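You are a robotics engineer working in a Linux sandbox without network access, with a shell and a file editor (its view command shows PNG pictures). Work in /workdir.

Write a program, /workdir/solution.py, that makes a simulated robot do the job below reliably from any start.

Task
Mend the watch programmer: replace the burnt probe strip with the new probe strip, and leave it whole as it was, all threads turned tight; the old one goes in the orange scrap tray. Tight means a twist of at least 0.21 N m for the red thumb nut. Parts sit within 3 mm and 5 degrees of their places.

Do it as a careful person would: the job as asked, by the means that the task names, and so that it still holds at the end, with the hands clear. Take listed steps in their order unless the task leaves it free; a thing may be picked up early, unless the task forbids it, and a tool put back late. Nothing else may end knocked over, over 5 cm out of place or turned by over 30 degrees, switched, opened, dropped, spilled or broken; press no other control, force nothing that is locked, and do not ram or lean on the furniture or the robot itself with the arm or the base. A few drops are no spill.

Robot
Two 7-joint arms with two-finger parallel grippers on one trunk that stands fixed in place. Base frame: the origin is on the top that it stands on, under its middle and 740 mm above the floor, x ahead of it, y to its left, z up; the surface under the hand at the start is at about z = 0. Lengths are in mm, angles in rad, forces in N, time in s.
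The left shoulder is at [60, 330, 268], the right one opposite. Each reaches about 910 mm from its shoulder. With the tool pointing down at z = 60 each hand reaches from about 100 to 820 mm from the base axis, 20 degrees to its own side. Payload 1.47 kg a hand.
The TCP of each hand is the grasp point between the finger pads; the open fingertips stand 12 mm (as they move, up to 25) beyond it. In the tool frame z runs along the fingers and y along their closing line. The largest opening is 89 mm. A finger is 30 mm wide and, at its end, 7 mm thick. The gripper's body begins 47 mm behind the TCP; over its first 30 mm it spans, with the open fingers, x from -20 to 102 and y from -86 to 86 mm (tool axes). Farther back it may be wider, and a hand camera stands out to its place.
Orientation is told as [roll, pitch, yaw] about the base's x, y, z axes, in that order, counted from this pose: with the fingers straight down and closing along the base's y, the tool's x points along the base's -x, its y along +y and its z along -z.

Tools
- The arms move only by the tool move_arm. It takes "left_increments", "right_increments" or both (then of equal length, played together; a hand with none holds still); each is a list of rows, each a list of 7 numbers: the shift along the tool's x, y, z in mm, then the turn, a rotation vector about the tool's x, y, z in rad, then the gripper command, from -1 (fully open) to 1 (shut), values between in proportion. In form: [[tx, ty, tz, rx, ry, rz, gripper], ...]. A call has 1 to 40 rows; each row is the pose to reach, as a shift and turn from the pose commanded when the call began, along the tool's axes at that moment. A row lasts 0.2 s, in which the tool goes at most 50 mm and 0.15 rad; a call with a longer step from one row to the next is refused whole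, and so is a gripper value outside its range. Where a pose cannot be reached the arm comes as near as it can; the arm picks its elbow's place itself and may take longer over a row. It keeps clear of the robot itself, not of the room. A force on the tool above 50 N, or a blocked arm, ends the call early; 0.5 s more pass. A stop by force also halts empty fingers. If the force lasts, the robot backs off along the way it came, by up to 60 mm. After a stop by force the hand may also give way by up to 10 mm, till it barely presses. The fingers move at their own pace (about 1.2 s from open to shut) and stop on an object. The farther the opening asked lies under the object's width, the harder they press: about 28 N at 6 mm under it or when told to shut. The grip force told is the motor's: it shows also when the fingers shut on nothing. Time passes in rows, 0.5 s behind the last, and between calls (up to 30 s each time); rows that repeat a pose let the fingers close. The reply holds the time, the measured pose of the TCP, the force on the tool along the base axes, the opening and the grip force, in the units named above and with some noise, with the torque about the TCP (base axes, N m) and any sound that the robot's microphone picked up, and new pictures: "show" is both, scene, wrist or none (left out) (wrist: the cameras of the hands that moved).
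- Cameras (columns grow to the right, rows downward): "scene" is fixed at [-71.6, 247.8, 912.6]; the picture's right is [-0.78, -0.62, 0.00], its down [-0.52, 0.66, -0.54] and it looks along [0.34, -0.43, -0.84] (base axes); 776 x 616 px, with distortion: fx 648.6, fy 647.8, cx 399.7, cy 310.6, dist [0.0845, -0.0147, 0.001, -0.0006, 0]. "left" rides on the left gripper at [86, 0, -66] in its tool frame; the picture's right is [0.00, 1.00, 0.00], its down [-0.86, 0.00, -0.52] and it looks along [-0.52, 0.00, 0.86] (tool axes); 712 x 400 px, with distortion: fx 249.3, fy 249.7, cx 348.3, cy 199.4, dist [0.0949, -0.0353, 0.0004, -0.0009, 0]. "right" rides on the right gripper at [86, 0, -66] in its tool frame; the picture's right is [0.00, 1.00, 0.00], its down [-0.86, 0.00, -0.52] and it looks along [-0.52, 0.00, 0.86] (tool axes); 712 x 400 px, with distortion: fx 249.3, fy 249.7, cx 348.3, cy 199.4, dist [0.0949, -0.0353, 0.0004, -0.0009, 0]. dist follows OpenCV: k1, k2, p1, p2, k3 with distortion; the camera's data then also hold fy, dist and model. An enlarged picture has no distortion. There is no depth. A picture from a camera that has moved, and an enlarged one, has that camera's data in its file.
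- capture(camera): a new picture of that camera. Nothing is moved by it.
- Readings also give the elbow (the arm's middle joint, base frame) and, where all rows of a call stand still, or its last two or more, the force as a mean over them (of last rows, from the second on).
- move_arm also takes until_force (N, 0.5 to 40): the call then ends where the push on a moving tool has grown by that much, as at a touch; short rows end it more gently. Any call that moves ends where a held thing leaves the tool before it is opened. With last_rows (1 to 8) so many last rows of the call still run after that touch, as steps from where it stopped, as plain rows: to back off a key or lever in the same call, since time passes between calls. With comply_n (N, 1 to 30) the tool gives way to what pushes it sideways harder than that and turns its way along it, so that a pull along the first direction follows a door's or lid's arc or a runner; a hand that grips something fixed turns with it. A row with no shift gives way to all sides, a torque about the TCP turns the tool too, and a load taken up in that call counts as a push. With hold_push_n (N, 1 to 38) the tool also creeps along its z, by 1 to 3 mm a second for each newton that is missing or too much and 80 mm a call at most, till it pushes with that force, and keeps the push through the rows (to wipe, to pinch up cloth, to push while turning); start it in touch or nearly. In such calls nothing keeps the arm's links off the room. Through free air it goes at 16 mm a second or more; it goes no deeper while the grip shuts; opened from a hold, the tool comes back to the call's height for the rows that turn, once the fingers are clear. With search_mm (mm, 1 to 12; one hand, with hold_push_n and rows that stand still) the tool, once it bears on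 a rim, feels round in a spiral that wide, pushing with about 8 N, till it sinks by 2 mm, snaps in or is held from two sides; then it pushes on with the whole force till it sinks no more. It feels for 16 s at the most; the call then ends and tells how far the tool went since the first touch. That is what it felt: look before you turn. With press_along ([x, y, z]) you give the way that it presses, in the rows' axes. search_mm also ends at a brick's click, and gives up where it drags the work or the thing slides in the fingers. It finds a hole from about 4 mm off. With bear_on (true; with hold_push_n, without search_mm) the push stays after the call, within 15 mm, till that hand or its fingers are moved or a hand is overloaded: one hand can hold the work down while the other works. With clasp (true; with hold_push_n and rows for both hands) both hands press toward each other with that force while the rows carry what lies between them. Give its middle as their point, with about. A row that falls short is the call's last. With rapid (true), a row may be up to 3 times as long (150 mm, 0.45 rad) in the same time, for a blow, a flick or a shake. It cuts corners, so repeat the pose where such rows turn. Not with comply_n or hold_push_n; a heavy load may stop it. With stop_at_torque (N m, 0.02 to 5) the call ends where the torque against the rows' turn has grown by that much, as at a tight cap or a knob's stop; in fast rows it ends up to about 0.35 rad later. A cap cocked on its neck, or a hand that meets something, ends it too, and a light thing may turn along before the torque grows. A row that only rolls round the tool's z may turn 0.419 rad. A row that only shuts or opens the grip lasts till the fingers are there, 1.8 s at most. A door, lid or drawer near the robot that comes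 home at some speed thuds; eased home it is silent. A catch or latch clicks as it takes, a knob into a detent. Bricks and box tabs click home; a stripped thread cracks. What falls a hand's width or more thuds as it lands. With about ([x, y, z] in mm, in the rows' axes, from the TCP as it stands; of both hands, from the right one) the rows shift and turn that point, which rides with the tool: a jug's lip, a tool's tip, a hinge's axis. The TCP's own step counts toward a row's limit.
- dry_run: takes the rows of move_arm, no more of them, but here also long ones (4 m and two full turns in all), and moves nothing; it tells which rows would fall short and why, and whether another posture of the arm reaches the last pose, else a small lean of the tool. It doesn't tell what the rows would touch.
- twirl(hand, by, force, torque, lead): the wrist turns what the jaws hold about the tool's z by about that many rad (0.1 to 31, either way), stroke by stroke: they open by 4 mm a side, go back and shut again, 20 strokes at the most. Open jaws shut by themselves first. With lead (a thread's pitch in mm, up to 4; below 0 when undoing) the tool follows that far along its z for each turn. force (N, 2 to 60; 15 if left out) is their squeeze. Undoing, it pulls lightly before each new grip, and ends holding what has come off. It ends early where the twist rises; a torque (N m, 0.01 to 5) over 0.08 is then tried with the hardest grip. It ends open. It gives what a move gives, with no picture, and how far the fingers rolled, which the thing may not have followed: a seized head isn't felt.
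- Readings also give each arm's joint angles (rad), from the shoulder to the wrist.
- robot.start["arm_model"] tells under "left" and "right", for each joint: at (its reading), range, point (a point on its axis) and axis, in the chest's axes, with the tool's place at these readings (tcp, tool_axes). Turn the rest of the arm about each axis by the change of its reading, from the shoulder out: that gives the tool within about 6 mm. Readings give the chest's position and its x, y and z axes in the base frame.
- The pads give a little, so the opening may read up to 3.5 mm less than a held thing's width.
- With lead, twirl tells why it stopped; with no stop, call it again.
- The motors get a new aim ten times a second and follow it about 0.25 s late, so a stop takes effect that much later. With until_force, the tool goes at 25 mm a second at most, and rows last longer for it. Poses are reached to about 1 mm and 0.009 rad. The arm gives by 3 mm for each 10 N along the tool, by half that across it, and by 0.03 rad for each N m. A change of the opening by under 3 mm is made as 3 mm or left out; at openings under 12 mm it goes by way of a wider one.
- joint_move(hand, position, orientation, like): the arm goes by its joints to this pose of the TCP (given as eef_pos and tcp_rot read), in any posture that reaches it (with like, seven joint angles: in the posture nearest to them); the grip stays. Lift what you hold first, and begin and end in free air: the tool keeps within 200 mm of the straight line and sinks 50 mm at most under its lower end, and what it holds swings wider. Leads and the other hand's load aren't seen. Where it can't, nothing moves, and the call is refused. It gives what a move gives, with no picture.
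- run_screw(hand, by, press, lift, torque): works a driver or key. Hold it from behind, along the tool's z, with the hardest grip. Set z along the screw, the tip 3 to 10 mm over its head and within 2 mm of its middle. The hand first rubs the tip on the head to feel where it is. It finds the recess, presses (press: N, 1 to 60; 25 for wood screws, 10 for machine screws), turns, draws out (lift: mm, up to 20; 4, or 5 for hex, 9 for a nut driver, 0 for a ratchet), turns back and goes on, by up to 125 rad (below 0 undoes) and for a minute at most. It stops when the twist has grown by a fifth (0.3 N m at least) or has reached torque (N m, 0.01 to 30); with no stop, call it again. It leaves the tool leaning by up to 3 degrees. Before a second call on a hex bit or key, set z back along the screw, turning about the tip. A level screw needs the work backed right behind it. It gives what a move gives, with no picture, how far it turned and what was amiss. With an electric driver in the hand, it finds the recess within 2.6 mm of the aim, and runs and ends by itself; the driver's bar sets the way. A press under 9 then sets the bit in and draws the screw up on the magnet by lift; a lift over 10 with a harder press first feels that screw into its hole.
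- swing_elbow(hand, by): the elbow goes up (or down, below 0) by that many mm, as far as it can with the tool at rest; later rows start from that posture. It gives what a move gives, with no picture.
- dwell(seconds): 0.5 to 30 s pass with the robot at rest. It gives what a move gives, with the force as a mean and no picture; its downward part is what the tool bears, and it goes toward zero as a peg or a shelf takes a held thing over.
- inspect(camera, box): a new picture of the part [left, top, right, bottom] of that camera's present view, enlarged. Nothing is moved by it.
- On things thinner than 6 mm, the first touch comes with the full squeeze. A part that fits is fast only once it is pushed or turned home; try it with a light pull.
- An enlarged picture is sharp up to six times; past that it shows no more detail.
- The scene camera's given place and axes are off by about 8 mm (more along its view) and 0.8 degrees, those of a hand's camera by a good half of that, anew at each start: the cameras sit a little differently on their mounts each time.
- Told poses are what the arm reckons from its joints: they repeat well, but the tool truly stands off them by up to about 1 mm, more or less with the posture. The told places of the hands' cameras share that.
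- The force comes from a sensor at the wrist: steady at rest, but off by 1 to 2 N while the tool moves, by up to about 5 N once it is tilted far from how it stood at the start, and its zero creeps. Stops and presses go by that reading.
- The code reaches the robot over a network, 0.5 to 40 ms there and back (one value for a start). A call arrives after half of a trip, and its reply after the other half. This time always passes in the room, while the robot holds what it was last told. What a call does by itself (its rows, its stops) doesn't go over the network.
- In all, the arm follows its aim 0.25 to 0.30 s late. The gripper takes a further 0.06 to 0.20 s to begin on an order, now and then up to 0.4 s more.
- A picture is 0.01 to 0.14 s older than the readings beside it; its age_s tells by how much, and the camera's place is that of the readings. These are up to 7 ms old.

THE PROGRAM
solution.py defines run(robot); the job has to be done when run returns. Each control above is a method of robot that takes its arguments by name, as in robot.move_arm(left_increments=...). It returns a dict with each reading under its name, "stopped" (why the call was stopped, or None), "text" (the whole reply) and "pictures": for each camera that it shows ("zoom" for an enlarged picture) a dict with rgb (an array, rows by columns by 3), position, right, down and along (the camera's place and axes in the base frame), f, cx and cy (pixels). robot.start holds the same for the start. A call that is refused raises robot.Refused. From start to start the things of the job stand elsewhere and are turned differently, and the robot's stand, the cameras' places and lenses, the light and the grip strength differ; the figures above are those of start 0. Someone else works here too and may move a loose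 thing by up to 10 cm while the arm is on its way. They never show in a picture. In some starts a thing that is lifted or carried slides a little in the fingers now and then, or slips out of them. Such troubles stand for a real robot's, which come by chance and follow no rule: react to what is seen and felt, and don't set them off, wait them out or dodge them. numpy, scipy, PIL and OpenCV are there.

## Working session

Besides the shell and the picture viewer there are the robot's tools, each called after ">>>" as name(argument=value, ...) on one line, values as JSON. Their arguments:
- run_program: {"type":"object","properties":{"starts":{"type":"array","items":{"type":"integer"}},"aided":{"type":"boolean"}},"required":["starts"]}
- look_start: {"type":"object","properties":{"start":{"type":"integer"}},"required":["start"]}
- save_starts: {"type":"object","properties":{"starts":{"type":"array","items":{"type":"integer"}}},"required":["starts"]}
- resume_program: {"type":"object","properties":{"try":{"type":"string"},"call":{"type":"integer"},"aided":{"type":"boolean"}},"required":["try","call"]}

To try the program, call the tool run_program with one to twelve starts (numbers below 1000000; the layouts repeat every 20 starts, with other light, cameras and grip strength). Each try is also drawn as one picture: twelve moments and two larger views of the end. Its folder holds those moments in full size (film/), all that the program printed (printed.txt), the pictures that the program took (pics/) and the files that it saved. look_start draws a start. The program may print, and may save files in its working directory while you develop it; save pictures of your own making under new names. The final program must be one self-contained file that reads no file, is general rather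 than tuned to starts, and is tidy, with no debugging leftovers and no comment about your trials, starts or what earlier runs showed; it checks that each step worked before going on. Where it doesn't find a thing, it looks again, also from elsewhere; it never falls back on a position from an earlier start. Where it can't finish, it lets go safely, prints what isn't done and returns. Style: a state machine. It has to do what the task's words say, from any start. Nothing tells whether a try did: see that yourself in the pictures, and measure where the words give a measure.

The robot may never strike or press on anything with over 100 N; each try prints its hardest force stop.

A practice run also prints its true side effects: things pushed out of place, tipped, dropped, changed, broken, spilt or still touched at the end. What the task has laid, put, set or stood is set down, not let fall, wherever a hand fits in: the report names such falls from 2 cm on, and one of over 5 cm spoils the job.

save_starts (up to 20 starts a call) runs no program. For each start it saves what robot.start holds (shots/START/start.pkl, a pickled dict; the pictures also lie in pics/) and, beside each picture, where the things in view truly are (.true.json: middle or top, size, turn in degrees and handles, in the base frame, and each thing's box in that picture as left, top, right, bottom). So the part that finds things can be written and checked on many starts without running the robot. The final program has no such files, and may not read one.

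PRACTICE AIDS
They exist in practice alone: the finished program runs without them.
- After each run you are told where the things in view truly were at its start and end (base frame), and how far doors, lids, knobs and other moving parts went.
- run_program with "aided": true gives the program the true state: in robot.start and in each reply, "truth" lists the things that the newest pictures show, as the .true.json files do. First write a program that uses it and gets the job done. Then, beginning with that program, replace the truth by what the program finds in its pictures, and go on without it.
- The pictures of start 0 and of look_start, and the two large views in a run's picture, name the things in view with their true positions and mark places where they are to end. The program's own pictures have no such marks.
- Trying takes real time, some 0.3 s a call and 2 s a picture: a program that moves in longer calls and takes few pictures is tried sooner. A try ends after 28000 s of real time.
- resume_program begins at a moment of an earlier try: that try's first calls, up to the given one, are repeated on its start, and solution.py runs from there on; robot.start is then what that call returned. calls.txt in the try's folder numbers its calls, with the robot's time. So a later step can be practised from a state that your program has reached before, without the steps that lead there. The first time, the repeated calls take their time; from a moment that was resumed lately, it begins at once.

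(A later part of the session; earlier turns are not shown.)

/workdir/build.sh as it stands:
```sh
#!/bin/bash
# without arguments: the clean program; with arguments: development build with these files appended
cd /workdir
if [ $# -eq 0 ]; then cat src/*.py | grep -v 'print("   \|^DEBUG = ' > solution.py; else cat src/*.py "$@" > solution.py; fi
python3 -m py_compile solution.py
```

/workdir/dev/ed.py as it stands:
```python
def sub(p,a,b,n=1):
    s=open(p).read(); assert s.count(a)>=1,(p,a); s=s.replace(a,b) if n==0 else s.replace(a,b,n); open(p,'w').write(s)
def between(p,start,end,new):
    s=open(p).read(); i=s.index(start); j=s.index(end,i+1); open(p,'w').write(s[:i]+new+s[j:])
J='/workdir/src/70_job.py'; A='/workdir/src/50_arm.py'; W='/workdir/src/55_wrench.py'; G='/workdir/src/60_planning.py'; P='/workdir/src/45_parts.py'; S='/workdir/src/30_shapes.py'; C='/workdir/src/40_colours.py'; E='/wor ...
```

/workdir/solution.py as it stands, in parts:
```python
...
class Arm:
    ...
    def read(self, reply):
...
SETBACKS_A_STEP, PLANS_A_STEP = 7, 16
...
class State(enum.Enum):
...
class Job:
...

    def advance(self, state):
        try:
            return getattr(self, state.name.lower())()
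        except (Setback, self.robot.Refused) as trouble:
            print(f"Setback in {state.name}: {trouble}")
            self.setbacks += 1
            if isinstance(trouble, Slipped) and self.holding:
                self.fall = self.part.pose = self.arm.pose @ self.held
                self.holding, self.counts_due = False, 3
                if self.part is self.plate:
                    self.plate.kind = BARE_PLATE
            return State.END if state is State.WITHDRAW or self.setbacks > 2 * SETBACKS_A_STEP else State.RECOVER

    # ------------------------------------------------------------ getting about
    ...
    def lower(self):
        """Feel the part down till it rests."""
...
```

```bash
cd /workdir && sed -n 1,500p solution.py
```

```text
"""Mend the watch programmer: swap the burnt probe strip for the new one and build it up again.

Lengths are in mm, angles in rad, forces in N. Poses are 4 x 4 matrices in the base frame. A thing's own
frame lies in the middle of its foot, with x along its length.
"""

import contextlib
import enum
import itertools
from dataclasses import dataclass, replace

import cv2
import numpy as np
from scipy import ndimage
from scipy.spatial.transform import Rotation

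PIXEL_MIDDLE = 0.5
MOUNT_DOUBT = np.array([6, 6, 10, 0.01, 0.01, 0.01])
WIDE_OPEN = 89.0


class Setback(Exception):
    """A step that did not go as it should."""


class Slipped(Setback):
    """The held thing has left the fingers."""


class OutOfReach(Setback):
    """The arm falls short of a pose, or something is in its way."""


# ---------------------------------------------------------------- frames

UP = np.array([0.0, 0.0, 1.0])
TOOL_AT_ZERO = np.diag([-1.0, 1.0, -1.0])


def wrap(angle):
    return (angle + np.pi) % (2 * np.pi) - np.pi


def turn(rotvec):
    return Rotation.from_rotvec(np.array(rotvec, float)).as_matrix()


def rotvec(matrix):
    return Rotation.from_matrix(matrix).as_rotvec()


def frame(position=(0, 0, 0), axes=None):
    pose = np.eye(4)
    pose[:3, 3] = position
    if axes is not None:
        pose[:3, :3] = axes
    return pose


def shift(x=0.0, y=0.0, z=0.0):
    return frame((x, y, z))


def spin(x=0.0, y=0.0, z=0.0):
    return frame(axes=turn((x, y, z)))


def flat(x, y, z, yaw):
    return frame((x, y, z), turn((0, 0, yaw)))


def nudge(six):
    """The pose of a shift and a rotation vector."""
    return frame(six[:3], turn(six[3:]))


def inverse(pose):
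    return frame(-pose[:3, :3].T @ pose[:3, 3], pose[:3, :3].T)


def apply(pose, points):
    return np.asarray(points, float) @ pose[:3, :3].T + pose[:3, 3]


def heading(pose):
    return np.arctan2(pose[1, 0], pose[0, 0])


def at_height(pose, z):
    return frame((pose[0, 3], pose[1, 3], z), pose[:3, :3])


def raised(pose, by):
    return shift(z=by) @ pose


def levelled(pose, z):
    return flat(*pose[:2, 3], z, heading(pose))


def facing_like(pose, other):
    """The pose, turned end for end if that brings its heading nearer to the other's."""
    return pose @ spin(z=np.pi * (abs(wrap(heading(pose) - heading(other))) > np.pi / 2))


def tilt(pose):
    return float(np.arccos(np.clip(pose[2, 2], -1, 1)))


def apart(a, b):
    """Level distance between two poses or points."""
    a, b = (np.asarray(p, float) for p in (a, b))
    a, b = (p[:2, 3] if p.ndim == 2 else p[:2] for p in (a, b))
    return float(np.linalg.norm(a - b))


def downward(x, y, z, azimuth):
    """A tool pose with the fingers down and the camera on the side of the azimuth."""
    return flat(x, y, z, azimuth) @ spin(x=np.pi)


def grown(boxes, margin):
    """Boxes (pose, low, high), larger by the margin on all sides."""
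    return [(pose, np.subtract(low, margin), np.add(high, margin)) for pose, low, high, *_ in boxes]


def hollow(pose, low, high, thickness):
    """The four walls of a box that stands about its pose."""
    walls = [((low[0], high[1] - thickness, 0), high), ((high[0] - thickness, low[1], 0), high)]
    return [(pose @ spin(z=side), *wall, 0) for side in (0, np.pi) for wall in walls]


def is_within(points, boxes):
    inside = np.zeros(points.shape[:-1], bool)
    for pose, low, high, *_ in boxes:
        local = apply(inverse(pose), points)
        inside |= np.all((local > low) & (local < high), -1)
    return inside


# ---------------------------------------------------------------- pictures and edge fitting

GRAZING, SQUARELY = 0.12, 0.16    # the least cosine at which a face shows; a normal so short that it must be faced


class Camera:
    """What is learnt about a camera: its error on the mount, in its own axes, and how it sees the table."""

    def __init__(self):
        self.error = np.zeros(6)
        self.table = None


class View:
    """A picture, with the pose that it was taken from and the boxes that block its sight."""

    def __init__(self, picture, camera, blinds=()):
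        self.rgb = np.asarray(picture["rgb"], np.float32)
        self.smooth = cv2.GaussianBlur(self.rgb, (0, 0), 0.8)
        self.size = np.array(self.rgb.shape[1::-1])
        axes = np.column_stack([picture[key] for key in ("right", "down", "along")])
        self.told = frame(picture["position"], turn(rotvec(axes)))
        self.focal = np.array([picture["f"], picture.get("fy", picture["f"])])
        self.centre = np.array([picture["cx"], picture["cy"]]) - PIXEL_MIDDLE
        self.lens = np.array(picture.get("dist", np.zeros(5)), float)
        self.camera = camera
        self.blinds = list(blinds)

    @property
    def pose(self):
        return self.told @ nudge(self.camera.error)

    def pixels(self, local):
        """Pixels of points in the camera's axes; far off the picture for what it can't see."""
        depth = np.maximum(local[..., 2], 1e-3)
        x, y = local[..., 0] / depth, local[..., 1] / depth
        k1, k2, p1, p2, k3 = self.lens
        r2 = x * x + y * y
        bend = 1 + r2 * (k1 + r2 * (k2 + r2 * k3))
        bent = np.stack([x * bend + 2 * p1 * x * y + p2 * (r2 + 2 * x * x),
                         y * bend + 2 * p2 * x * y + p1 * (r2 + 2 * y * y)], -1)
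        return np.where((r2 < 2.9)[..., None], bent * self.focal + self.centre, -1e4)

    def project(self, points):
        return self.pixels(apply(inverse(self.pose), points))

    def on_level(self, pixels, z):
        """Where the rays of these pixels meet the level z."""
        matrix = np.array([[self.focal[0], 0, self.centre[0]], [0, self.focal[1], self.centre[1]], [0, 0, 1]])
        plain = cv2.undistortPoints(np.asarray(pixels, float).reshape(-1, 1, 2), matrix, self.lens)[:, 0]
        pose = self.pose
        rays = np.column_stack([plain, np.ones(len(plain))]) @ pose[:3, :3].T
        return pose[:3, 3] + rays * (z - pose[2, 3]) / np.minimum(rays[:, 2:], -1e-3)

    def sees(self, points, blinds=(), margin=2):
        """Which points lie in the picture with no blind (pose, low, high) in front of them."""
        pixels = self.project(points)
        clear = np.all((pixels >= margin) & (pixels < self.size - 1 - margin), -1)
        for pose, low, high in self.blinds + list(blinds):
            back = inverse(pose)
            eye = apply(back, self.pose[:3, 3])
            rays = apply(back, points) - eye
            rays[np.abs(rays) < 1e-9] = 1e-9
            near, far = (np.array(low) - eye) / rays, (np.array(high) - eye) / rays
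            enter, leave = np.minimum(near, far).max(-1), np.maximum(near, far).min(-1)
            clear &= ~((enter < leave) & (enter < 1) & (leave > 0))
        return clear

    def clear(self, blinds=()):
        """A picture that is 1 where nothing blocks the sight of the table."""
        pixels = np.stack(np.meshgrid(*(np.linspace(0, side - 1, side // 4) for side in self.size)), -1)
        clear = self.sees(self.on_level(pixels, 0), blinds).reshape(pixels.shape[:2])
        return cv2.resize(clear.astype(np.float32), tuple(map(int, self.size)))

    def sample(self, image, pixels):
        return cv2.remap(image, pixels.astype(np.float32), None, cv2.INTER_LINEAR, borderMode=cv2.BORDER_REPLICATE)


class Shape:
    """A thing's visible edges, as points with a tangent and the normals of the faces that show them."""

    def __init__(self):
        self.edges = np.zeros((0, 4, 3))
        self.solids = []

    def line(self, start, end, face, other=None, spacing=4.0):
        start, end = np.array(start, float), np.array(end, float)
        length = np.linalg.norm(end - start)
        count = int(np.clip(length / spacing, 5, 40))
        rows = [(start + (end - start) * t, (end - start) / length, face, face if other is None else other)
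                for t in (np.arange(count) + 1.0) / (count + 1)]
        self.edges = np.concatenate([self.edges, np.array(rows, float)])
        return self

    def loop(self, points, face=UP):
        """A closed, smooth outline of a flat face."""
        tangents = np.roll(points, -1, 0) - np.roll(points, 1, 0)
        tangents /= np.linalg.norm(tangents, axis=1)[:, None]
        faces = np.broadcast_to(face, points.shape)
        self.edges = np.concatenate([self.edges, np.stack([points, tangents, faces, faces], 1)])
        return self

    def circle(self, x, y, z, radius, count=12, face=UP):
        angles = np.arange(count) * 2 * np.pi / count
        return self.loop(np.column_stack([x + radius * np.cos(angles), y + radius * np.sin(angles),
                                          np.full(count, z)]), face)

    def solid(self, low, high):
        self.solids.append((np.array(low) + 0.3, np.array(high) - 0.3))
        return self

    def block(self, length, width, foot, top, foot_edges=True):
        ring = np.array([(-1, -1, 0), (1, -1, 0), (1, 1, 0), (-1, 1, 0)]) * (length / 2, width / 2, 0)
        for start, end in zip(ring, np.roll(ring, -1, 0)):
            outward = (start + end) / np.linalg.norm(start + end)
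            self.line(start + top * UP, end + top * UP, UP, outward)
            if foot_edges:
                self.line(start + foot * UP, end + foot * UP, outward, spacing=12.0)
            self.line(start + foot * UP, end + foot * UP, -UP)
            self.line(start + foot * UP, start + top * UP, SQUARELY * np.sign(start) * (0, 1, 0))
        return self.solid((-length / 2, -width / 2, foot), (length / 2, width / 2, top))

    def add(self, other, x=0.0, z=0.0):
        edges = other.edges.copy()
        edges[:, 0] += (x, 0, z)
        self.edges = np.concatenate([self.edges, edges])
        self.solids += [(low + (x, 0, z), high + (x, 0, z)) for low, high in other.solids]
        return self


class Scan:
    """How sharp the picture's steps are across each visible edge point, up to reach mm from it."""

    STEP = 0.5

    def __init__(self, view, shape, pose, reach):
        self.view = view
        points = apply(pose, shape.edges[:, 0])
        tangents, faces, others = (shape.edges[:, k] @ pose[:3, :3].T for k in (1, 2, 3))
        sight = view.pose[:3, 3] - points
        distance = np.linalg.norm(sight, axis=1)
        facing = np.maximum((sight * faces).sum(1), (sight * others).sum(1)) / distance
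        keep = (facing > GRAZING) & view.sees(points, [(pose, *solid) for solid in shape.solids], margin=4)
        self.count = int(keep.sum())
        if not self.count:
            return
        self.local = shape.edges[keep, 0]
        self.lengthwise = np.abs(shape.edges[keep, 1, 0]) > 0.95
        self.origin = view.project(points[keep])
        along = view.project(points[keep] + 0.2 * tangents[keep]) - self.origin
        along /= np.linalg.norm(along, axis=1)[:, None] + 1e-9
        self.across = along[:, ::-1] * (1, -1)
        self.scale = view.focal[0] / apply(inverse(view.pose), points[keep])[:, 2]
        self.half = int(min(reach * self.scale.max() + 3, 90) / self.STEP)
        self.offsets = np.arange(-self.half, self.half + 1) * self.STEP
        pixels = self.origin[:, None] + self.across[:, None] * self.offsets[:, None]
        colours = sum(view.sample(view.smooth, pixels + side * along[:, None]) for side in (-1.5, 0, 1.5)) / 3
        self.steps = np.linalg.norm(np.gradient(colours, self.STEP, axis=1), axis=2)
        self.dazzled = colours[:, np.abs(self.offsets) <= 2].min((1, 2)) > 245

    def offset(self, pose, error):
        """How far across its edge each point lies, in pixels, with this pose and camera error."""
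        local = apply(inverse(self.view.told @ nudge(error)) @ pose, self.local)
        return ((self.view.pixels(local) - self.origin) * self.across).sum(1)

    def slopes(self, pose, of_camera=False):
        error = self.view.camera.error
        tiny = np.diag([1e-2] * 3 + [1e-4] * 3)
        moved = [self.offset(pose, error + d) if of_camera else self.offset(pose @ nudge(d), error) for d in tiny]
        return (np.column_stack(moved) - self.offset(pose, error)[:, None]) / tiny.diagonal()

    def peaks(self):
        inner = self.steps[:, 1:-1]
        tops = (inner >= self.steps[:, :-2]) & (inner > self.steps[:, 2:]) & (inner > 2.5)
        return np.pad(np.where(tops, inner / (inner + 8), 0), ((0, 0), (1, 1)))

    def match(self, tolerance):
        """The likeliest step near each point: its offset in pixels and a weight."""
        width = np.maximum(tolerance * self.scale, 0.8)[:, None]
        merit = self.peaks() * np.exp(-0.5 * (self.offsets / width) ** 2)
        rows, best = np.arange(self.count), np.clip(merit.argmax(1), 1, 2 * self.half - 1)
        before, top, after = (self.steps[rows, best + k] for k in (-1, 0, 1))
        finer = np.clip(0.5 * (before - after) / np.minimum(before - 2 * top + after, -1e-6), -1, 1)
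        return self.offsets[best] + finer * self.STEP, merit[rows, best]

    def fits(self, miss, merit):
        return (merit > 0.05) & (np.abs(miss) < np.maximum(0.6 * self.scale, 0.8))


def vote(shape, pose, views, spans, pitch=1.5):
    """The pose, on a grid of spans about the given one, that lays most edges on steps of the pictures."""
    length, width = np.abs(shape.edges[:, 0, :2]).max(0)
    levers = np.array([1, 1, 1, width, length, max(length, width)])
    units = pitch / levers
    axes = [np.arange(-round(span / unit), round(span / unit) + 1) * unit for span, unit in zip(spans, units)]
    grid = np.stack(np.meshgrid(*axes, indexing="ij"), -1).reshape(-1, 6).astype(np.float32)
    reach = max(spans[:3]) + max(levers[3:] * spans[3:]) + pitch
    votes = np.zeros(len(grid))
    for view in views:
        scan = Scan(view, shape, pose, reach)
        if not scan.count:
            continue
        blur = 0.6 * pitch * np.median(scan.scale) / scan.STEP
        lobe = -0.5 * (np.arange(-int(2 * blur) - 1, int(2 * blur) + 2) / blur) ** 2
        merit = np.exp(ndimage.grey_dilation(np.log(scan.peaks() + 1e-6), structure=lobe[None]))
        for row, slope in zip(merit, scan.slopes(pose).astype(np.float32)):
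            votes += row[np.clip(np.rint(grid @ slope / scan.STEP).astype(int) + scan.half, 0, 2 * scan.half)]
    return pose @ nudge(grid[np.argmax(votes - 1e-3 * np.abs(grid / units).sum(1))])


def refine(shape, pose, views, freedom, tolerances=(1.5, 1.0, 0.6, 0.4), camera=None, seeds=None):
    """Fit the pose to the edges, and with a camera its error too. Gives the pose and the share that fits.

    freedom holds the pose's expected errors in its own axes; seeds, a pose for each view to start matching from.
    The edges along the thing make up only half of the share, as they also fit where it is shifted lengthwise.
    """
    doubt = np.r_[np.maximum(freedom, 1e-7), MOUNT_DOUBT if camera else np.full(6, 1e-7)]
    change = np.r_[np.zeros(6), camera.error if camera else np.zeros(6)]
    share = 0.0
    for tolerance in tolerances:
        scans = [Scan(view, shape, seed, 3 * tolerance) for view, seed in zip(views, seeds or [pose] * len(views))]
        found = [(scan, *scan.match(tolerance)) for scan in scans if scan.count]
        if not found:
            return pose, 0.0
        for sweep in range(4):
            normal, pull, fits = np.diag(doubt ** -2.0), -change / doubt ** 2, []
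            for scan, offsets, merit in found:
                miss = offsets - scan.offset(pose, scan.view.camera.error)
                slopes = np.hstack([scan.slopes(pose),
                                    scan.slopes(pose, True) if camera else np.zeros((scan.count, 6))])
                width = np.maximum(0.5 * tolerance * scan.scale, 0.4) * (30 if seeds and sweep == 0 else 1)
                weight = merit / (1 + (miss / width) ** 2) / np.maximum(0.5 * scan.scale, 1.0) ** 2
                normal += slopes.T @ (slopes * weight[:, None])
                pull += slopes.T @ (weight * miss)
                fits.append(scan.fits(miss, merit))
            step = np.linalg.solve(normal, pull)
            change += step
            pose = pose @ nudge(step[:6])
            if camera:
                camera.error = change[6:].copy()
        fits = np.concatenate(fits)
        lengthwise, counts = np.hstack([(scan.lengthwise, 1 - 0.7 * scan.dazzled) for scan, _, _ in found])
        share = np.mean([fits[lengthwise == k].sum() / max(counts[lengthwise == k].sum(), 8) for k in (0, 1)])
        seeds = None
    return pose, float(share)


# ---------------------------------------------------------------- what the things look like

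STUD_X, STUD_TOP = 115.0, 100.0
NESTS_X = (-75.0, -25.0, 25.0, 75.0)
DISPLAY, BACK = (27.5, 33.2, 5), (32.5, 38.5, 8)    # of a module: length, width, radius of the corners
LEAFLET_WIDTH, LEAFLET_SLOPE, LEAFLET_LEAN = 420.0, 306.0, np.radians(60)


def rounded(length, width, radius, x, z):
    """Points on the corners of a rounded rectangle."""
    angles = np.concatenate([np.radians(np.linspace(1, 89, 5) + 90 * quarter) for quarter in range(4)])
    ring = np.column_stack([np.cos(angles), np.sin(angles)])
    ring = radius * ring + np.sign(ring) * (length / 2 - radius, width / 2 - radius)
    return np.column_stack([ring[:, 0] + x, ring[:, 1], np.full(len(ring), z)])


def base_shape():
    shape = Shape().block(277.6, 108, 0, 35, foot_edges=False)
    for x in NESTS_X:
        shape.circle(x, -43.8, 35.6, 2.5, count=8)
    for end in (-1, 1):
        shape.circle(end * STUD_X, 0, 47, 9, count=16).circle(end * STUD_X, 0, STUD_TOP - 0.3, 2.95)
        shape.solid((end * STUD_X - 4, -4, 47), (end * STUD_X + 4, 4, STUD_TOP - 0.3))
        for side in (-1, 1):
            shape.line((end * 98.8, side * 5.6, 40), (end * 98.8, side * 18.7, 40), UP)
            shape.line((end * 85.7, side * 18.7, 40), (end * 98.8, side * 18.7, 40), UP)
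    return shape


def strip_shape(probes=True):
    shape = Shape().block(188.6, 30, 0, 11.6)
    for x in NESTS_X if probes else ():
        shape.loop(rounded(13, 5, 1, x, 14.3)[[0, 4, 5, 9, 10, 14, 15, 19]])
    return shape


def module_shape(sides=True):
    """A watch module shows the outline of its display, or from behind that of its case."""
    shape = Shape().solid((-15, -18, 0), (15, 18, 10))
    for (length, width, radius), z, face in ((DISPLAY, 11, UP), (BACK, 1.5, -UP)):
        shape.loop(rounded(length, width, radius, 0, z), face)
        for side in (-1, 1) if sides else ():
            shape.line((-10, side * width / 2, z), (10, side * width / 2, z), face, spacing=2.5)
            shape.line((side * length / 2, -12, z), (side * length / 2, 12, z), face)
    return shape


def drilled(length, width, foot, top, radius, underneath):
    """A block with holes for the studs, and round things of the radius underneath at the nests."""
    shape = Shape().block(length, width, foot, top)
    for x in (-STUD_X, STUD_X):
        shape.circle(x, 0, top, radius, count=16).circle(x, 0, foot, radius, count=16, face=-UP)
    for x in NESTS_X:
        shape.circle(x, 0, 0, underneath, count=16, face=-UP)
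    return shape


def plate_shape(modules=True):
    shape = drilled(256, 54, 0, 8, 4.8, 6.5)
    for x in NESTS_X:
        if modules:
            shape.add(module_shape(sides=False), x, 8)
            continue
        shape.circle(x, 0, 8, 6.5, count=8)
        for end, side in itertools.product((-1, 1), repeat=2):
            shape.line((x + end * 19, side * 9, 12), (x + end * 19, side * 24, 12), UP)
    return shape


def bar_shape():
    return drilled(255.6, 23.6, 6.8, 18, 5.25, 8)


def nut_shape(lobes=True):
    """The knob's side can have the very shade of its top, so of its upper rim only the far half counts."""
    shape = Shape().circle(0, 0, 19, 4.1, count=16)
    if not lobes:
        return shape.solid((-14, -14, 7), (14, 14, 19))
    angles = np.arange(56) * 2 * np.pi / 56
    outward = np.column_stack([np.cos(angles), np.sin(angles), np.zeros(56)])
    ring = outward * (13.5 + 1.63 * np.cos(7 * angles))[:, None]
    shape.loop(ring + 19 * UP, 0.3 * UP - outward).loop(ring + 6.5 * UP, outward - 0.1 * UP)
    return shape.solid((-8, -8, 0), (8, 8, 19))


def tray_shape():
    shape = Shape().loop(rounded(259, 118, 25, 0, 33))
    for side in (-1, 1):
        shape.line((-105, side * 59, 33), (105, side * 59, 33), UP)
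        shape.line((side * 129.5, -35, 33), (side * 129.5, 35, 33), UP)
    return shape


def leaflet_shape():
    face = spin(x=LEAFLET_LEAN)
    corners = np.array([(-0.5, 0, 0), (0.5, 0, 0), (0.5, 1, 0), (-0.5, 1, 0)])
    ring = apply(face, corners * (LEAFLET_WIDTH, LEAFLET_SLOPE, 0))
    shape = Shape()
    for start, end in zip(ring, np.roll(ring, -1, 0)):
        shape.line(start, end, face[:3, 2])
    return shape


def whole_shape():
    shape = base_shape().add(plate_shape(), z=47).add(bar_shape(), z=66)
    return shape.add(nut_shape(lobes=False), -STUD_X, 84).add(nut_shape(lobes=False), STUD_X, 84)


# ---------------------------------------------------------------- finding things by their colour

TABLE_BROWN = np.array([112.0, 93.0, 78.0], np.float32)
```

```bash
cd /workdir && sed -n 500,680p solution.py
```

```text
def ramp(value, low, high):
    return np.clip((value - low) / (high - low), 0, 1)


def table_colour(view):
    """The commonest colour of the table in front of the robot."""
    points = np.stack(np.meshgrid(np.arange(100, 460, 8.0), np.arange(-420, 420, 8.0), [0.0]), -1).reshape(-1, 3)
    colours = view.sample(view.smooth, view.project(points[view.sees(points)])[None])[0]
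    logs = np.log(colours[colours[:, 0] > colours[:, 2]] + 5)
    logs = logs[::len(logs) // 400 + 1]
    tones = np.column_stack([0.25 * logs[:, 1], logs[:, 0] - logs[:, 1], logs[:, 1] - logs[:, 2]])
    near = np.linalg.norm(tones[:, None] - tones, axis=2) < 0.07
    return np.exp(np.median(logs[near[near.sum(1).argmax()]], 0)) - 5


def balanced(view):
    """The picture's channels as if the table had its usual brown."""
    return np.moveaxis((view.smooth + 3) * (TABLE_BROWN + 3) / (view.camera.table + 3), 2, 0)


def red(view):
    r, g, b = balanced(view)
    return ramp((r - np.maximum(g, b)) / r, 0.25, 0.4) * ramp((g - b) / r, 0.2, 0.13) * ramp(r, 40, 70)


def dark_red(view):
    """Red, in the shade too."""
    r, g, b = balanced(view)
    return ramp((r - np.maximum(g, b)) / r, 0.22, 0.36) * ramp((g - b) / r, 0.22, 0.15)


def brass(view):
    r, g, b = balanced(view)
    return ramp((g - b) / r, 0.2, 0.32) * ramp(g / r, 0.52, 0.6)


def orange(view):
    r, g, b = balanced(view)
    return ramp((r - b) / r, 0.42, 0.55) * ramp((g - b) / r, 0.12, 0.19) * ramp(r, 60, 100)


def green(view):
    r, g, b = balanced(view)
    return ramp((g - np.maximum(r, b)) / g, 0.0, 0.12) * ramp(g, 20, 35)


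def blue(view):
    r, g, b = balanced(view)
    return ramp((b - r) / b, 0.25, 0.36) * ramp((b - g) / b, 0.14, 0.22) * ramp(b, 25, 45)


def black(view):
    """Black within a blue rim."""
    rim = blue(view)
    return ramp(balanced(view)[1], 62, 45) * (1 - rim) * ramp(ndimage.gaussian_filter(rim, 9), 0.02, 0.06)


def blue_or_black(view):
    return blue(view) + black(view)


def brown(view):
    r, g, b = np.log(balanced(view) / (TABLE_BROWN[:, None, None] + 3))
    return ramp(np.hypot(r - g, g - b), 0.11, 0.06) * ramp(np.abs(g + 0.1), 0.7, 0.5)


def pale(view):
    r, g, b = balanced(view)
    washed_out = ramp(view.smooth.min(2), 240, 250)
    return np.maximum(ramp(g, 105, 135) * ramp(b / r, 0.72, 0.8), washed_out)


def slate(view):
    r, g, b = balanced(view)
    return ramp((b - r) / b, 0.16, 0.22) * ramp((b - r) / b, 0.5, 0.42) * ramp((b - g) / b, 0.0, 0.05)


def backdrop(view):
    """The colours of the table, the tray and the programmer's base."""
    return np.max([brown(view), orange(view), slate(view)], 0)


def not_brown(view):
    return 1 - brown(view)


class Chart:
    """A level grid over a part of the table, which pictures are laid onto."""

    def __init__(self, low=(0, -840), high=(800, 620), cell=4.0):
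        self.low, self.cell = np.array(low, float), cell
        self.points = np.stack(np.meshgrid(*(np.arange(a, b, cell) for a, b in zip(low, high)), [0.0],
                                           indexing="ij"), -1)[:, :, 0]

    @classmethod
    def around(cls, pose, reach, cell=3.0):
        return cls(pose[:2, 3] - reach, pose[:2, 3] + reach, cell)

    def paint(self, view, colour, level, blinds=()):
        """How much of the colour each cell has; NaN where the view doesn't see it."""
        points = self.points + level * UP
        amount = view.sample(colour(view).astype(np.float32), view.project(points))
        return np.where(view.sees(points, blinds), amount, np.nan)

    def at(self, image, points):
        cells = np.rint((points[..., :2] - self.low) / self.cell).astype(int)
        inside = np.all((cells >= 0) & (cells < image.shape[:2]), -1)
        cells[~inside] = 0
        values = image[cells[..., 0], cells[..., 1]]
        values[~inside] = 0
        return values

    def best(self, image, patches, rims, yaws):
        """The pose where the image is full in the patches and empty in the rims: boxes (x, y, length, width)."""
        reach = max(np.hypot(abs(x) + length / 2, abs(y) + width / 2) for x, y, length, width in rims)
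        steps = np.arange(-int(reach / self.cell), int(reach / self.cell) + 1) * self.cell
        grid = np.stack(np.meshgrid(steps, steps, [0.0], indexing="ij"), -1)[:, :, 0]
        found = []
        for yaw in yaws:
            local = apply(spin(z=-yaw), grid)
            inner, outer = (np.max([ramp(length / 2 - np.abs(local[..., 0] - x), -self.cell / 2, self.cell / 2)
                                    * ramp(width / 2 - np.abs(local[..., 1] - y), -self.cell / 2, self.cell / 2)
                                    for x, y, length, width in boxes], 0) for boxes in (patches, rims))
            outer = outer * (1 - inner)
            scores = cv2.filter2D(image.astype(np.float32), -1, inner / inner.sum() - outer / outer.sum(),
                                  borderType=cv2.BORDER_REPLICATE)
            cell = np.unravel_index(scores.argmax(), scores.shape)
            found.append((float(scores[cell]), flat(*self.points[cell], yaw)))
        return max(found, key=lambda pair: pair[0])


@dataclass
class Blot:
    """A thing from afar: patches of one colour, each of this size, at these places along it."""

    colour: object
    top: float
    length: float
    width: float
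    places: tuple = (0.0,)

    def find(self, views, chart, foot=0.0, blinds=()):
        """The best match in any of the views: a score up to 1, and the pose."""
        patches = [(x, 0, self.length, self.width) for x in self.places]
        rims = [(x, 0, self.length + 28, self.width + 28) for x in self.places]
        is_round = np.ptp(self.places) + self.length == self.width
        yaws = np.linspace(0, np.pi, 1 if is_round else 48, endpoint=False)
        images = [np.nan_to_num(chart.paint(view, self.colour, foot + self.top, blinds), nan=0.2) for view in views]
        score, pose = max((chart.best(image, patches, rims, yaws) for image in images), key=lambda pair: pair[0])
        return score, at_height(pose, foot)


NUT_PAIR = Blot(red, 100, 26, 26, (-STUD_X, STUD_X))
TRAY_BLOT = Blot(orange, 28, 256, 116)


def fit_tray(guess, views, reach):
    """The tray's pose within reach of the guess by its rim, and the share of that which fits."""
    shape = tray_shape()
    guess = vote(shape, guess, views, (reach, reach, 0, 0, 0, 0.08), pitch=3)
    return refine(shape, guess, views, (5, 5, 1, 0, 0, 0.05), (3, 2, 1.5, 1))


def find_tray(views, chart):
    """The tray, first by its colour, then by its rim: a score and the pose."""
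    score, spot = TRAY_BLOT.find(views, chart)
    pose, share = fit_tray(spot, views, reach=24)
    return score, levelled(pose if share > 0.35 else spot, 0)


def find_leaflet(views, device):
    """The leaflet behind the device, first by its foot edge, then by its outline: a score and the pose."""
    chart = Chart.around(device @ shift(y=200), 520, cell=5.0)
    images = np.array([chart.paint(view, lambda v: pale(v) - brown(v), 0) for view in views])
    image = np.nansum(images, 0) / np.maximum(np.isfinite(images).sum(0), 1)
    image[apply(inverse(device), chart.points)[..., 1] < 0] = 0
    score, pose = chart.best(image / 2, [(0, 15, LEAFLET_WIDTH, 30)], [(0, 5, LEAFLET_WIDTH + 120, 50)],
                             heading(device) + np.linspace(-0.5, 0.5, 41))
    return score, vote(leaflet_shape(), pose, views, (16, 16, 0, 0, 0, 0.05), pitch=4)
```

```bash
cd /workdir && cat src/47_seek.py src/55_wrench.py; tail -42 src/45_parts.py; sed -n 2130p solution.py
```

```text
# ---------------------------------------------------------------- finding a part that has fallen

class Volume:
    """The space above a piece of the table, as a chart on many levels, but for what known boxes fill.

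    clutter holds the boxes whose edges may be taken for those of the part.
    """

    CELL, RISE = 2.0, 4.0

    def __init__(self, centre, views, known, clutter, is_over_table, reach=230):
        self.chart = Chart.around(centre, reach, self.CELL)
        self.levels = np.arange(4, 140, self.RISE)
        self.views, self.known, self.clutter = views, known, grown(clutter, 4)
        self.open = [self.is_open(self.chart.points + level * UP) & is_over_table(self.chart.points)
                     for level in self.levels]

    def is_open(self, points):
        return ~is_within(points, grown(self.known, 3))

    def agreed(self, picture_of, measure=lambda chart: chart, masks=()):
        """The mean over the views of a measure on their charts. It is strongest on the level that a thing is on."""
        looks = [(view, picture_of(view).astype(np.float32), view.clear(masks)) for view in self.views]
        layers = []
        for level, is_open in zip(self.levels, self.open):
            total = count = np.float32(0)
            for view, picture, clear in looks:
                pixels = view.project(self.chart.points + level * UP)
                seen = view.sample(clear, pixels) > 0.99
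                total, count = total + measure(view.sample(picture, pixels)) * seen, count + seen
            layers.append(total * is_open / np.maximum(count, 2))
        return np.dstack(layers)

    def is_strange(self, points):
        """Whether there is something at these points that is neither a known thing nor what lies under them."""
        looks = [view.sample(backdrop(view).astype(np.float32), view.project(points)[None])[0, view.sees(points)]
                 for view in self.views]
        return is_within(points, self.known).mean() < 0.25 and (np.concatenate(looks) < 0.5).sum() > 0.8 * len(points)

    def bars(self, edges, length, width):
        """The best places for two parallel edges so long and so far apart: poses midway between them."""
        piece, stride, pad = 32, 8, 14
        steps = np.arange(len(edges)) * self.CELL - len(edges) * self.CELL / 2
        grid = np.stack(np.meshgrid(steps, steps, [0.0], indexing="ij"), -1)[:, :, 0]
        middles = np.arange(piece - length, length - piece + 8, 2 * piece) / 2
        half, found = round(width / 2 / self.CELL), []
        for yaw in np.arange(0, np.pi, 0.03):
            turned = flat(*self.chart.points.mean((0, 1)), yaw)
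            along = -(self.chart.at(edges, apply(turned, grid)) * np.exp(-2j * yaw).astype(edges.dtype)).real
            pieces = ndimage.uniform_filter1d(along, int(piece / self.CELL), axis=0)[::int(stride / self.CELL)]
            left, right = np.roll(pieces, half, 1), np.roll(pieces, -half, 1)
            pairs = np.pad(np.minimum(left, right) + (left + right) / 2, ((pad, pad), (0, 0), (pad, pad)))
            for slope in np.linspace(-0.45, 0.45, 19):
                direction = np.cos(slope) / stride, np.sin(slope) / self.RISE
                starts = pad + np.rint(np.outer(middles, direction)).astype(int)
                scores = sum(pairs[i:i + len(pieces), :, k:k + len(self.levels)] for i, k in starts)
                i, j, k = np.unravel_index(scores.argmax(), scores.shape)
                middle = shift(steps[0] + i * stride, steps[j], self.levels[k])
                found.append((scores[i, j, k], turned @ middle @ spin(y=-slope)))
        return distinct(pose for _, pose in sorted(found, key=lambda pair: -pair[0])[:200])


DEBUG = False
def distinct(poses):
    """Those of these poses of a long thing that don't lie along an earlier one."""
    kept = []
    for pose in poses:
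        if all(np.abs(apply(inverse(other) @ pose, [(-60, 0, 0), (60, 0, 0)])[:, 1:]).max() > 8 for other in kept):
            kept.append(pose)
    return kept


def edge_field(chart):
    """A chart's steps in colour as complex numbers: up to 1 in size, at twice the angle of their direction."""
    gx, gy = np.gradient(chart, axis=(0, 1))
    doubled = ((gx + 1j * gy) ** 2).sum(2)
    return ndimage.gaussian_filter(doubled / (np.abs(doubled) + 60), 0.7).astype(np.complex64)


def seek_long(kind, volume, seat, nooks):
    """The ways that a long part may lie in the volume: the evidence for each, its stance and its lean."""
    views, (low, high) = volume.views, kind.shape.solids[0]
    _, width, thickness = high - low
    fields = [volume.agreed(lambda view: view.smooth, edge_field, masks) for masks in (volume.clutter, ())]
    spine = (low + high) / 2 + np.outer(np.linspace(-0.48, 0.48, 25), (kind.size[0], 0, 0))
    for view in views:
        view.blinds += grown(volume.known, -2)
    guesses = [(seat, 0)] + [(vote(kind.shape, stance @ kind.lie(lean), views, (24, 3, 3, 0, 0.012, 0.012)), lean)
                             for stance, lean in nooks if volume.is_strange(apply(stance @ kind.lie(lean), spine))]
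    for leans, across, deep in (((0, np.pi), width, thickness), ((-np.pi / 2, np.pi / 2), thickness, width)):
        faces = distinct(face for edges in fields for face in volume.bars(edges, kind.size[0], across)[:3])
        for face, lean in itertools.product(faces, leans):
            pose = face @ shift(z=-deep / 2) @ spin(x=lean) @ shift(*-(low + high) / 2)
            pose = vote(kind.shape, pose, views, (24, 3, 4.5, 0, 0.03, 0.02))
            guesses.append((vote(kind.shape, pose, views, (3, 3, 4.5, 0.5, 0, 0)), lean))
    for guess, lean in guesses:
        pose, share = fit(kind, guess, views, (3, 3, 3, 0, 0, 0), (4, 3, 3, 0.1, 0.03, 0.03))
        scans = [scan for view in views if (scan := Scan(view, kind.shape, pose, 1.2)).count]
        points = sum(scan.count for scan in scans)
        if DEBUG: print("     ", round(share, 2), points, volume.is_strange(apply(pose, spine)), lean, apply(pose, (0, 0, kind.size[2] / 2)).round(), round(tilt(pose), 2))
        if share > FAIR_FIT and points > 120 and volume.is_strange(apply(pose, spine)):
            marks = sum((scan.fits(*scan.match(0.4))[~scan.lengthwise] - 0.35).sum() for scan in scans)
            yield 200 * (share - 0.4) + marks, pose @ inverse(kind.lie(lean)), lean


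def seek_small(kind, volume):
    """How a small part lies where the volume has most of its colour: the evidence, its stance and its lean."""
    sketch, half = kind.sketch, 32
    amount = ndimage.gaussian_filter(volume.agreed(kind.blot.colour), 9 / np.array([volume.CELL] * 2 + [volume.RISE]))
    amount /= 1 + np.linalg.norm(volume.chart.points - volume.chart.points.mean((0, 1)), axis=2)[..., None] / 300
    i, j, k = np.unravel_index(amount.argmax(), amount.shape)
    spot = volume.chart.points[i, j] + volume.levels[k] * UP
    places = spot + 1.5 * (np.indices((33, 33, 17)).reshape(3, -1).T - (16, 16, 10))
    places, looks, found = places[volume.is_open(places) & (places[:, 2] > 3)], [], []
    for view in volume.views:
        middle, clear = view.project(spot), view.clear()
        if 0 < view.sample(clear, middle[None, None]).item():
            pictures = [(2 * colour(view).astype(np.float32) - 1) * clear for colour in sketch.colours]
            patches = [cv2.getRectSubPix(picture, (4 * half + 1,) * 2, middle.tolist()) for picture in pictures]
            pixel_area = (np.linalg.norm(view.pose[:3, 3] - spot) / view.focal[0]) ** 2
            looks.append((view, patches, (view.project(places) - middle + half)[None], pixel_area))
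    if len(looks) < 2 or not len(places):
        return
    for lean, own in itertools.product(np.linspace(0, np.pi, 17), sketch.turns):
        for yaw in np.linspace(0, 2 * np.pi, int(32 * np.sin(lean)) + 1, endpoint=False):
            pose, area = flat(*spot, yaw) @ spin(y=lean) @ spin(z=own) @ shift(z=-sketch.middle), 0
            for view, patches, pixels, pixel_area in looks:
                masks = sketch.draw(view, pose, half)
                matches = sum(cv2.matchTemplate(*pair, cv2.TM_CCORR) for pair in zip(patches, masks))
                area = area + view.sample(matches, pixels)[0] * pixel_area / len(looks)
            foot = places[area.argmax()] - apply(kind.lie(lean), sketch.middle * UP)
            found.append((area.max(), flat(*foot, yaw + own * np.cos(lean) * (np.sin(lean) < 0.5)), lean))
    area, stance, lean = max(found, key=lambda way: way[0])
    if DEBUG: print("     small", spot, round(area), stance[:3, 3], round(np.degrees(heading(stance))), round(lean, 2))
    rests = [rest for rest in sketch.rests if (tilt(rest) < 2) == (lean < 2)]
    if area > 200 and rests:    # slight leans show better in the edges than in the colours
        centre = shift(*apply(stance @ kind.lie(lean), sketch.middle * UP))
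        spans, freedom = (4.5, 4.5, 6, 0.1, 0.1, 0.4 * (kind is MODULE)), (3, 3, 3, 0.1, 0.1, 0.1)
        pose, share = max((fit(kind, centre @ rest @ shift(z=-sketch.middle), volume.views, spans, freedom)
                           for rest in rests), key=lambda pair: pair[1])
        if DEBUG: print("     share", round(share, 2), round(tilt(pose), 2))
        if share > (GOOD_FIT if 1.1 < lean < 2 else 0.45):
            lean = tilt(pose)
            if np.sin(lean) < 0.39:
                lean = np.pi * (lean > 2)
                yield area, pose @ inverse(kind.lie(lean)), lean
            else:
                toward = flat(*apply(pose, sketch.middle * UP), np.arctan2(pose[1, 2], pose[0, 2]))
                yield area, toward @ shift(*-apply(kind.lie(lean), sketch.middle * UP)), lean
            return
    if area > 500:
        yield area, stance, lean * (lean > 0.5)


# ---------------------------------------------------------------- threads

LEAD = 1.25 / (2 * np.pi)    # mm for each rad
THREAD_LENGTH = 7.4          # from where a nut catches down to its seat
STROKE = 2 * np.pi * 4 / 7   # a whole number of the nut's lobes
UNDO, DO_UP = 1, -1
SEATED = 0.12                # N m


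class Wrench:
    """A hand that has a thumb nut on its stud. Turns count anticlockwise from above."""

    def __init__(self, arm, nut, seat_height, middle):
        self.arm = arm
        self.axis = nut[:2, 3].copy()
        self.seat_height = seat_height
        self.rise = nut[2, 3] - seat_height
        self.middle = middle     # of the rolls that the strokes use

    def turn(self, angle, step=0.4, **stops):
        """Turn the nut along its thread. Tells whether one of the stops ended that."""
        arm, start = self.arm, self.arm.aim
        count = int(np.ceil(abs(angle) / step))
        spoke = start[:3, 3] - np.r_[self.axis, 0]
        stopped = arm.follow([frame(apply(flat(*self.axis, LEAD * part, part), spoke), start[:3, :3]) @ spin(z=-part)
                              for part in angle * np.arange(1, count + 1) / count], **stops)
        self.rise += LEAD * (arm.roll(arm.aim) - arm.roll(start))
        self.axis += 0.05 * np.clip(arm.force[:2], -15, 15)
        return stopped

    def regrip(self, sense):
        """Let go, roll back to where a stroke in this sense begins, and take hold again."""
        arm = self.arm
        centred = downward(*self.axis, self.seat_height + self.rise + NUT.grip_height, heading(arm.aim))
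        angle = self.middle - sense * STROKE / 2 - arm.roll(centred)
        rolls = [centred @ spin(z=-part) for part in np.linspace(0, angle, int(abs(angle) / 0.4) + 2)]
        poses = [arm.aim, *rolls, rolls[-1]]
        arm.follow(poses, [NUT.size[1] + 12] * (len(poses) - 1) + [NUT.squeeze])
        if not NUT.is_between(arm.width):
            raise Slipped("the nut is no longer between the fingers")

    def is_fast(self):
        """Pull lightly at the nut, to feel whether its thread holds it."""
        arm, rest, level = self.arm, self.arm.aim, self.arm.pose[2, 3]
        arm.follow([at_height(rest, level + 1.5)] + [at_height(rest, level + 3)] * 3)
        fast = arm.pose[2, 3] < level + 1.0
        arm.follow([rest])
        return fast

    def run_off(self):
        """Undo the nut till its thread no longer holds it."""
        self.turn(UNDO * 0.4, step=0.1)
        self.turn(UNDO * (STROKE - 0.4))
        while self.rise < THREAD_LENGTH or self.is_fast():
            if self.rise > 2 * THREAD_LENGTH:
                raise Setback("the nut doesn't come off its thread")
            self.regrip(UNDO)
            self.turn(UNDO * STROKE)

    def catch(self):
        """With the nut resting on the start of the thread, press lightly and turn till it holds."""
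        arm = self.arm
        for push in (4, 7, 10):
            self.rise = THREAD_LENGTH
            arm.follow([at_height(arm.aim, arm.pose[2, 3] - arm.GIVE * push)] * 2)
            if self.turn(DO_UP * STROKE, step=0.3, stop_at_torque=0.3):
                raise Setback("the nut binds on the start of its thread")
            if self.is_fast():
                return
            self.turn(UNDO * STROKE)
        raise Setback("the nut doesn't catch its thread")

    def run_on(self):
        """Run the nut down to just above its seat; any farther, a nut on its own would tip the bar up."""
        while self.rise > LEAD * STROKE + 0.2:
            self.regrip(DO_UP)
            self.turn(DO_UP * STROKE)

    def seat(self):
        """Run the nut down till it bears."""
        for _ in range(5):
            if self.turn(DO_UP * STROKE, step=0.1, stop_at_torque=SEATED):
                return
            self.regrip(DO_UP)
        raise Setback("the nut doesn't come to bear")

    def tighten(self, twist):
        """Turn on in small steps till the wrist steadily reads this twist. Gives what it reads."""
        readings = [0.0, 0.0]
        self.regrip(DO_UP)
        for _ in range(int(STROKE / 0.05)):
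            self.turn(DO_UP * 0.05)
            readings.append(self.arm.torque[2])
            if np.median(readings[-3:]) >= twist:
                break
        return float(np.median(readings[-3:]))
        yield
    finally:
        for part, before in zip(parts, saved):
            vars(part).update(before)


@dataclass
class Step:
    part: Part
    place: Place
    twist: float = 0.0       # to turn a seated nut up to
    slack: float = 0.0       # the angle to turn it back by after that

    @property
    def done(self):
        return self.part.place is self.place and self.part.twist >= self.twist and not self.part.is_in_the_way

    def __str__(self):
        return f"{self.part.name} " + (f"turned up to {self.twist} N m" if self.twist else self.place.value)


def fit(kind, guess, views, spans, freedom):
    """The pose of a part near the guess by its edges, and the share of them that fits."""
    phases = np.linspace(-1, 1, 6, endpoint=False) * np.pi / 7 if kind is NUT else [0]
    fits = [refine(kind.shape, vote(kind.shape, guess @ spin(z=phase), views, spans), views, freedom)
            for phase in phases]
    return max(fits, key=lambda pair: pair[1])


def calibrate(views, guess, camera):
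    """Find a camera's error from its views of the whole programmer. Gives that one's pose and the share that fits."""
    shape = whole_shape()
    seeds = []
    for view in views:
        rough = vote(shape, guess, [view], (27, 27, 21, 0, 0, 0.05), pitch=3)
        rough = vote(shape, rough, [view], (6, 6, 6, 0, 0, 0.025))
        seeds.append(refine(shape, rough, [view], (5, 5, 5, 0.015, 0.015, 0.02)))
    best = max(share for _, share in seeds)
    good = [k for k, (_, share) in enumerate(seeds) if share >= 0.85 * best]
    pose, _ = refine(shape, guess, [views[k] for k in good], (20, 20, 0, 0, 0, 0.05), (1, 1, 0.6), camera,
                     [seeds[k][0] for k in good])
    return refine(shape, pose, views, (3, 3, 0, 0, 0, 0.02), (1.5, 1, 0.6, 0.4, 0.4), camera)
        """Where no hand gets a grip on a part, have a neighbour taken out of the way, or push the part into the open."""
```

```bash
cd /workdir && cat > /tmp/e.py <<'E'
exec(open('/workdir/dev/ed.py').read())
sub(J, '"""Where no hand gets a grip on a part, have a neighbour taken out of the way, or push the part into the open."""',
       '"""Where no hand gets a grip on a part, have a neighbour taken away, or push the part into the open."""')
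sub(J, '''    def advance(self, state):
        try:
            return getattr(self, state.name.lower())()
        except (Setback, self.robot.Refused) as trouble:
''', '''    def advance(self, state):
        """Do one state. A refused call, or a picture with nothing in it to reckon with, is a setback too."""
        try:
            return getattr(self, state.name.lower())()
        except (Setback, self.robot.Refused, ValueError) as trouble:
''')
sub(J, '''            return State.END if state is State.WITHDRAW or self.setbacks > 2 * SETBACKS_A_STEP else State.RECOVER
''', '''            if state is State.WITHDRAW:
                return State.END
            return State.WITHDRAW if self.setbacks > 2 * SETBACKS_A_STEP else State.RECOVER
''')
E
python3 /tmp/e.py; python3 dev/lint.py; ./build.sh && awk 'length>120{print FNR": "length}' solution.py; grep -c DEBUG solution.py; python3 -c "
import ast;ast.parse(open('/workdir/solution.py').read())"; grep -n "def advance" -A20 solution.py; grep -n -B3 -A3 "^def distinct" solution.py; cp solution.py dev/solution_072.py; df -h /workdir | tail -1
```

```text
0
1693:    def advance(self, state):
1694-        """Do one state. A refused call, or a picture with nothing in it to reckon with, is a setback too."""
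1695-        try:
1696-            return getattr(self, state.name.lower())()
1697-        except (Setback, self.robot.Refused, ValueError) as trouble:
1698-            print(f"Setback in {state.name}: {trouble}")
1699-            self.setbacks += 1
1700-            if isinstance(trouble, Slipped) and self.holding:
1701-                self.fall = self.part.pose = self.arm.pose @ self.held
1702-                self.holding, self.counts_due = False, 3
1703-                if self.part is self.plate:
1704-                    self.plate.kind = BARE_PLATE
1705-            if state is State.WITHDRAW:
1706-                return State.END
1707-            return State.WITHDRAW if self.setbacks > 2 * SETBACKS_A_STEP else State.RECOVER
1708-
1709-    # ------------------------------------------------------------ getting about
1710-
1711-    @staticmethod
1712-    def lookout(arm, z):
1713-        """A pose high before the arm's base, with the camera looking down on the table."""
932-        return distinct(pose for _, pose in sorted(found, key=lambda pair: -pair[0])[:200])
933-
934-
935:def distinct(poses):
936-    """Those of these poses of a long thing that don't lie along an earlier one."""
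937-    kept = []
938-    for pose in poses:
/dev/vda        252G   14G   68G  17% /
```

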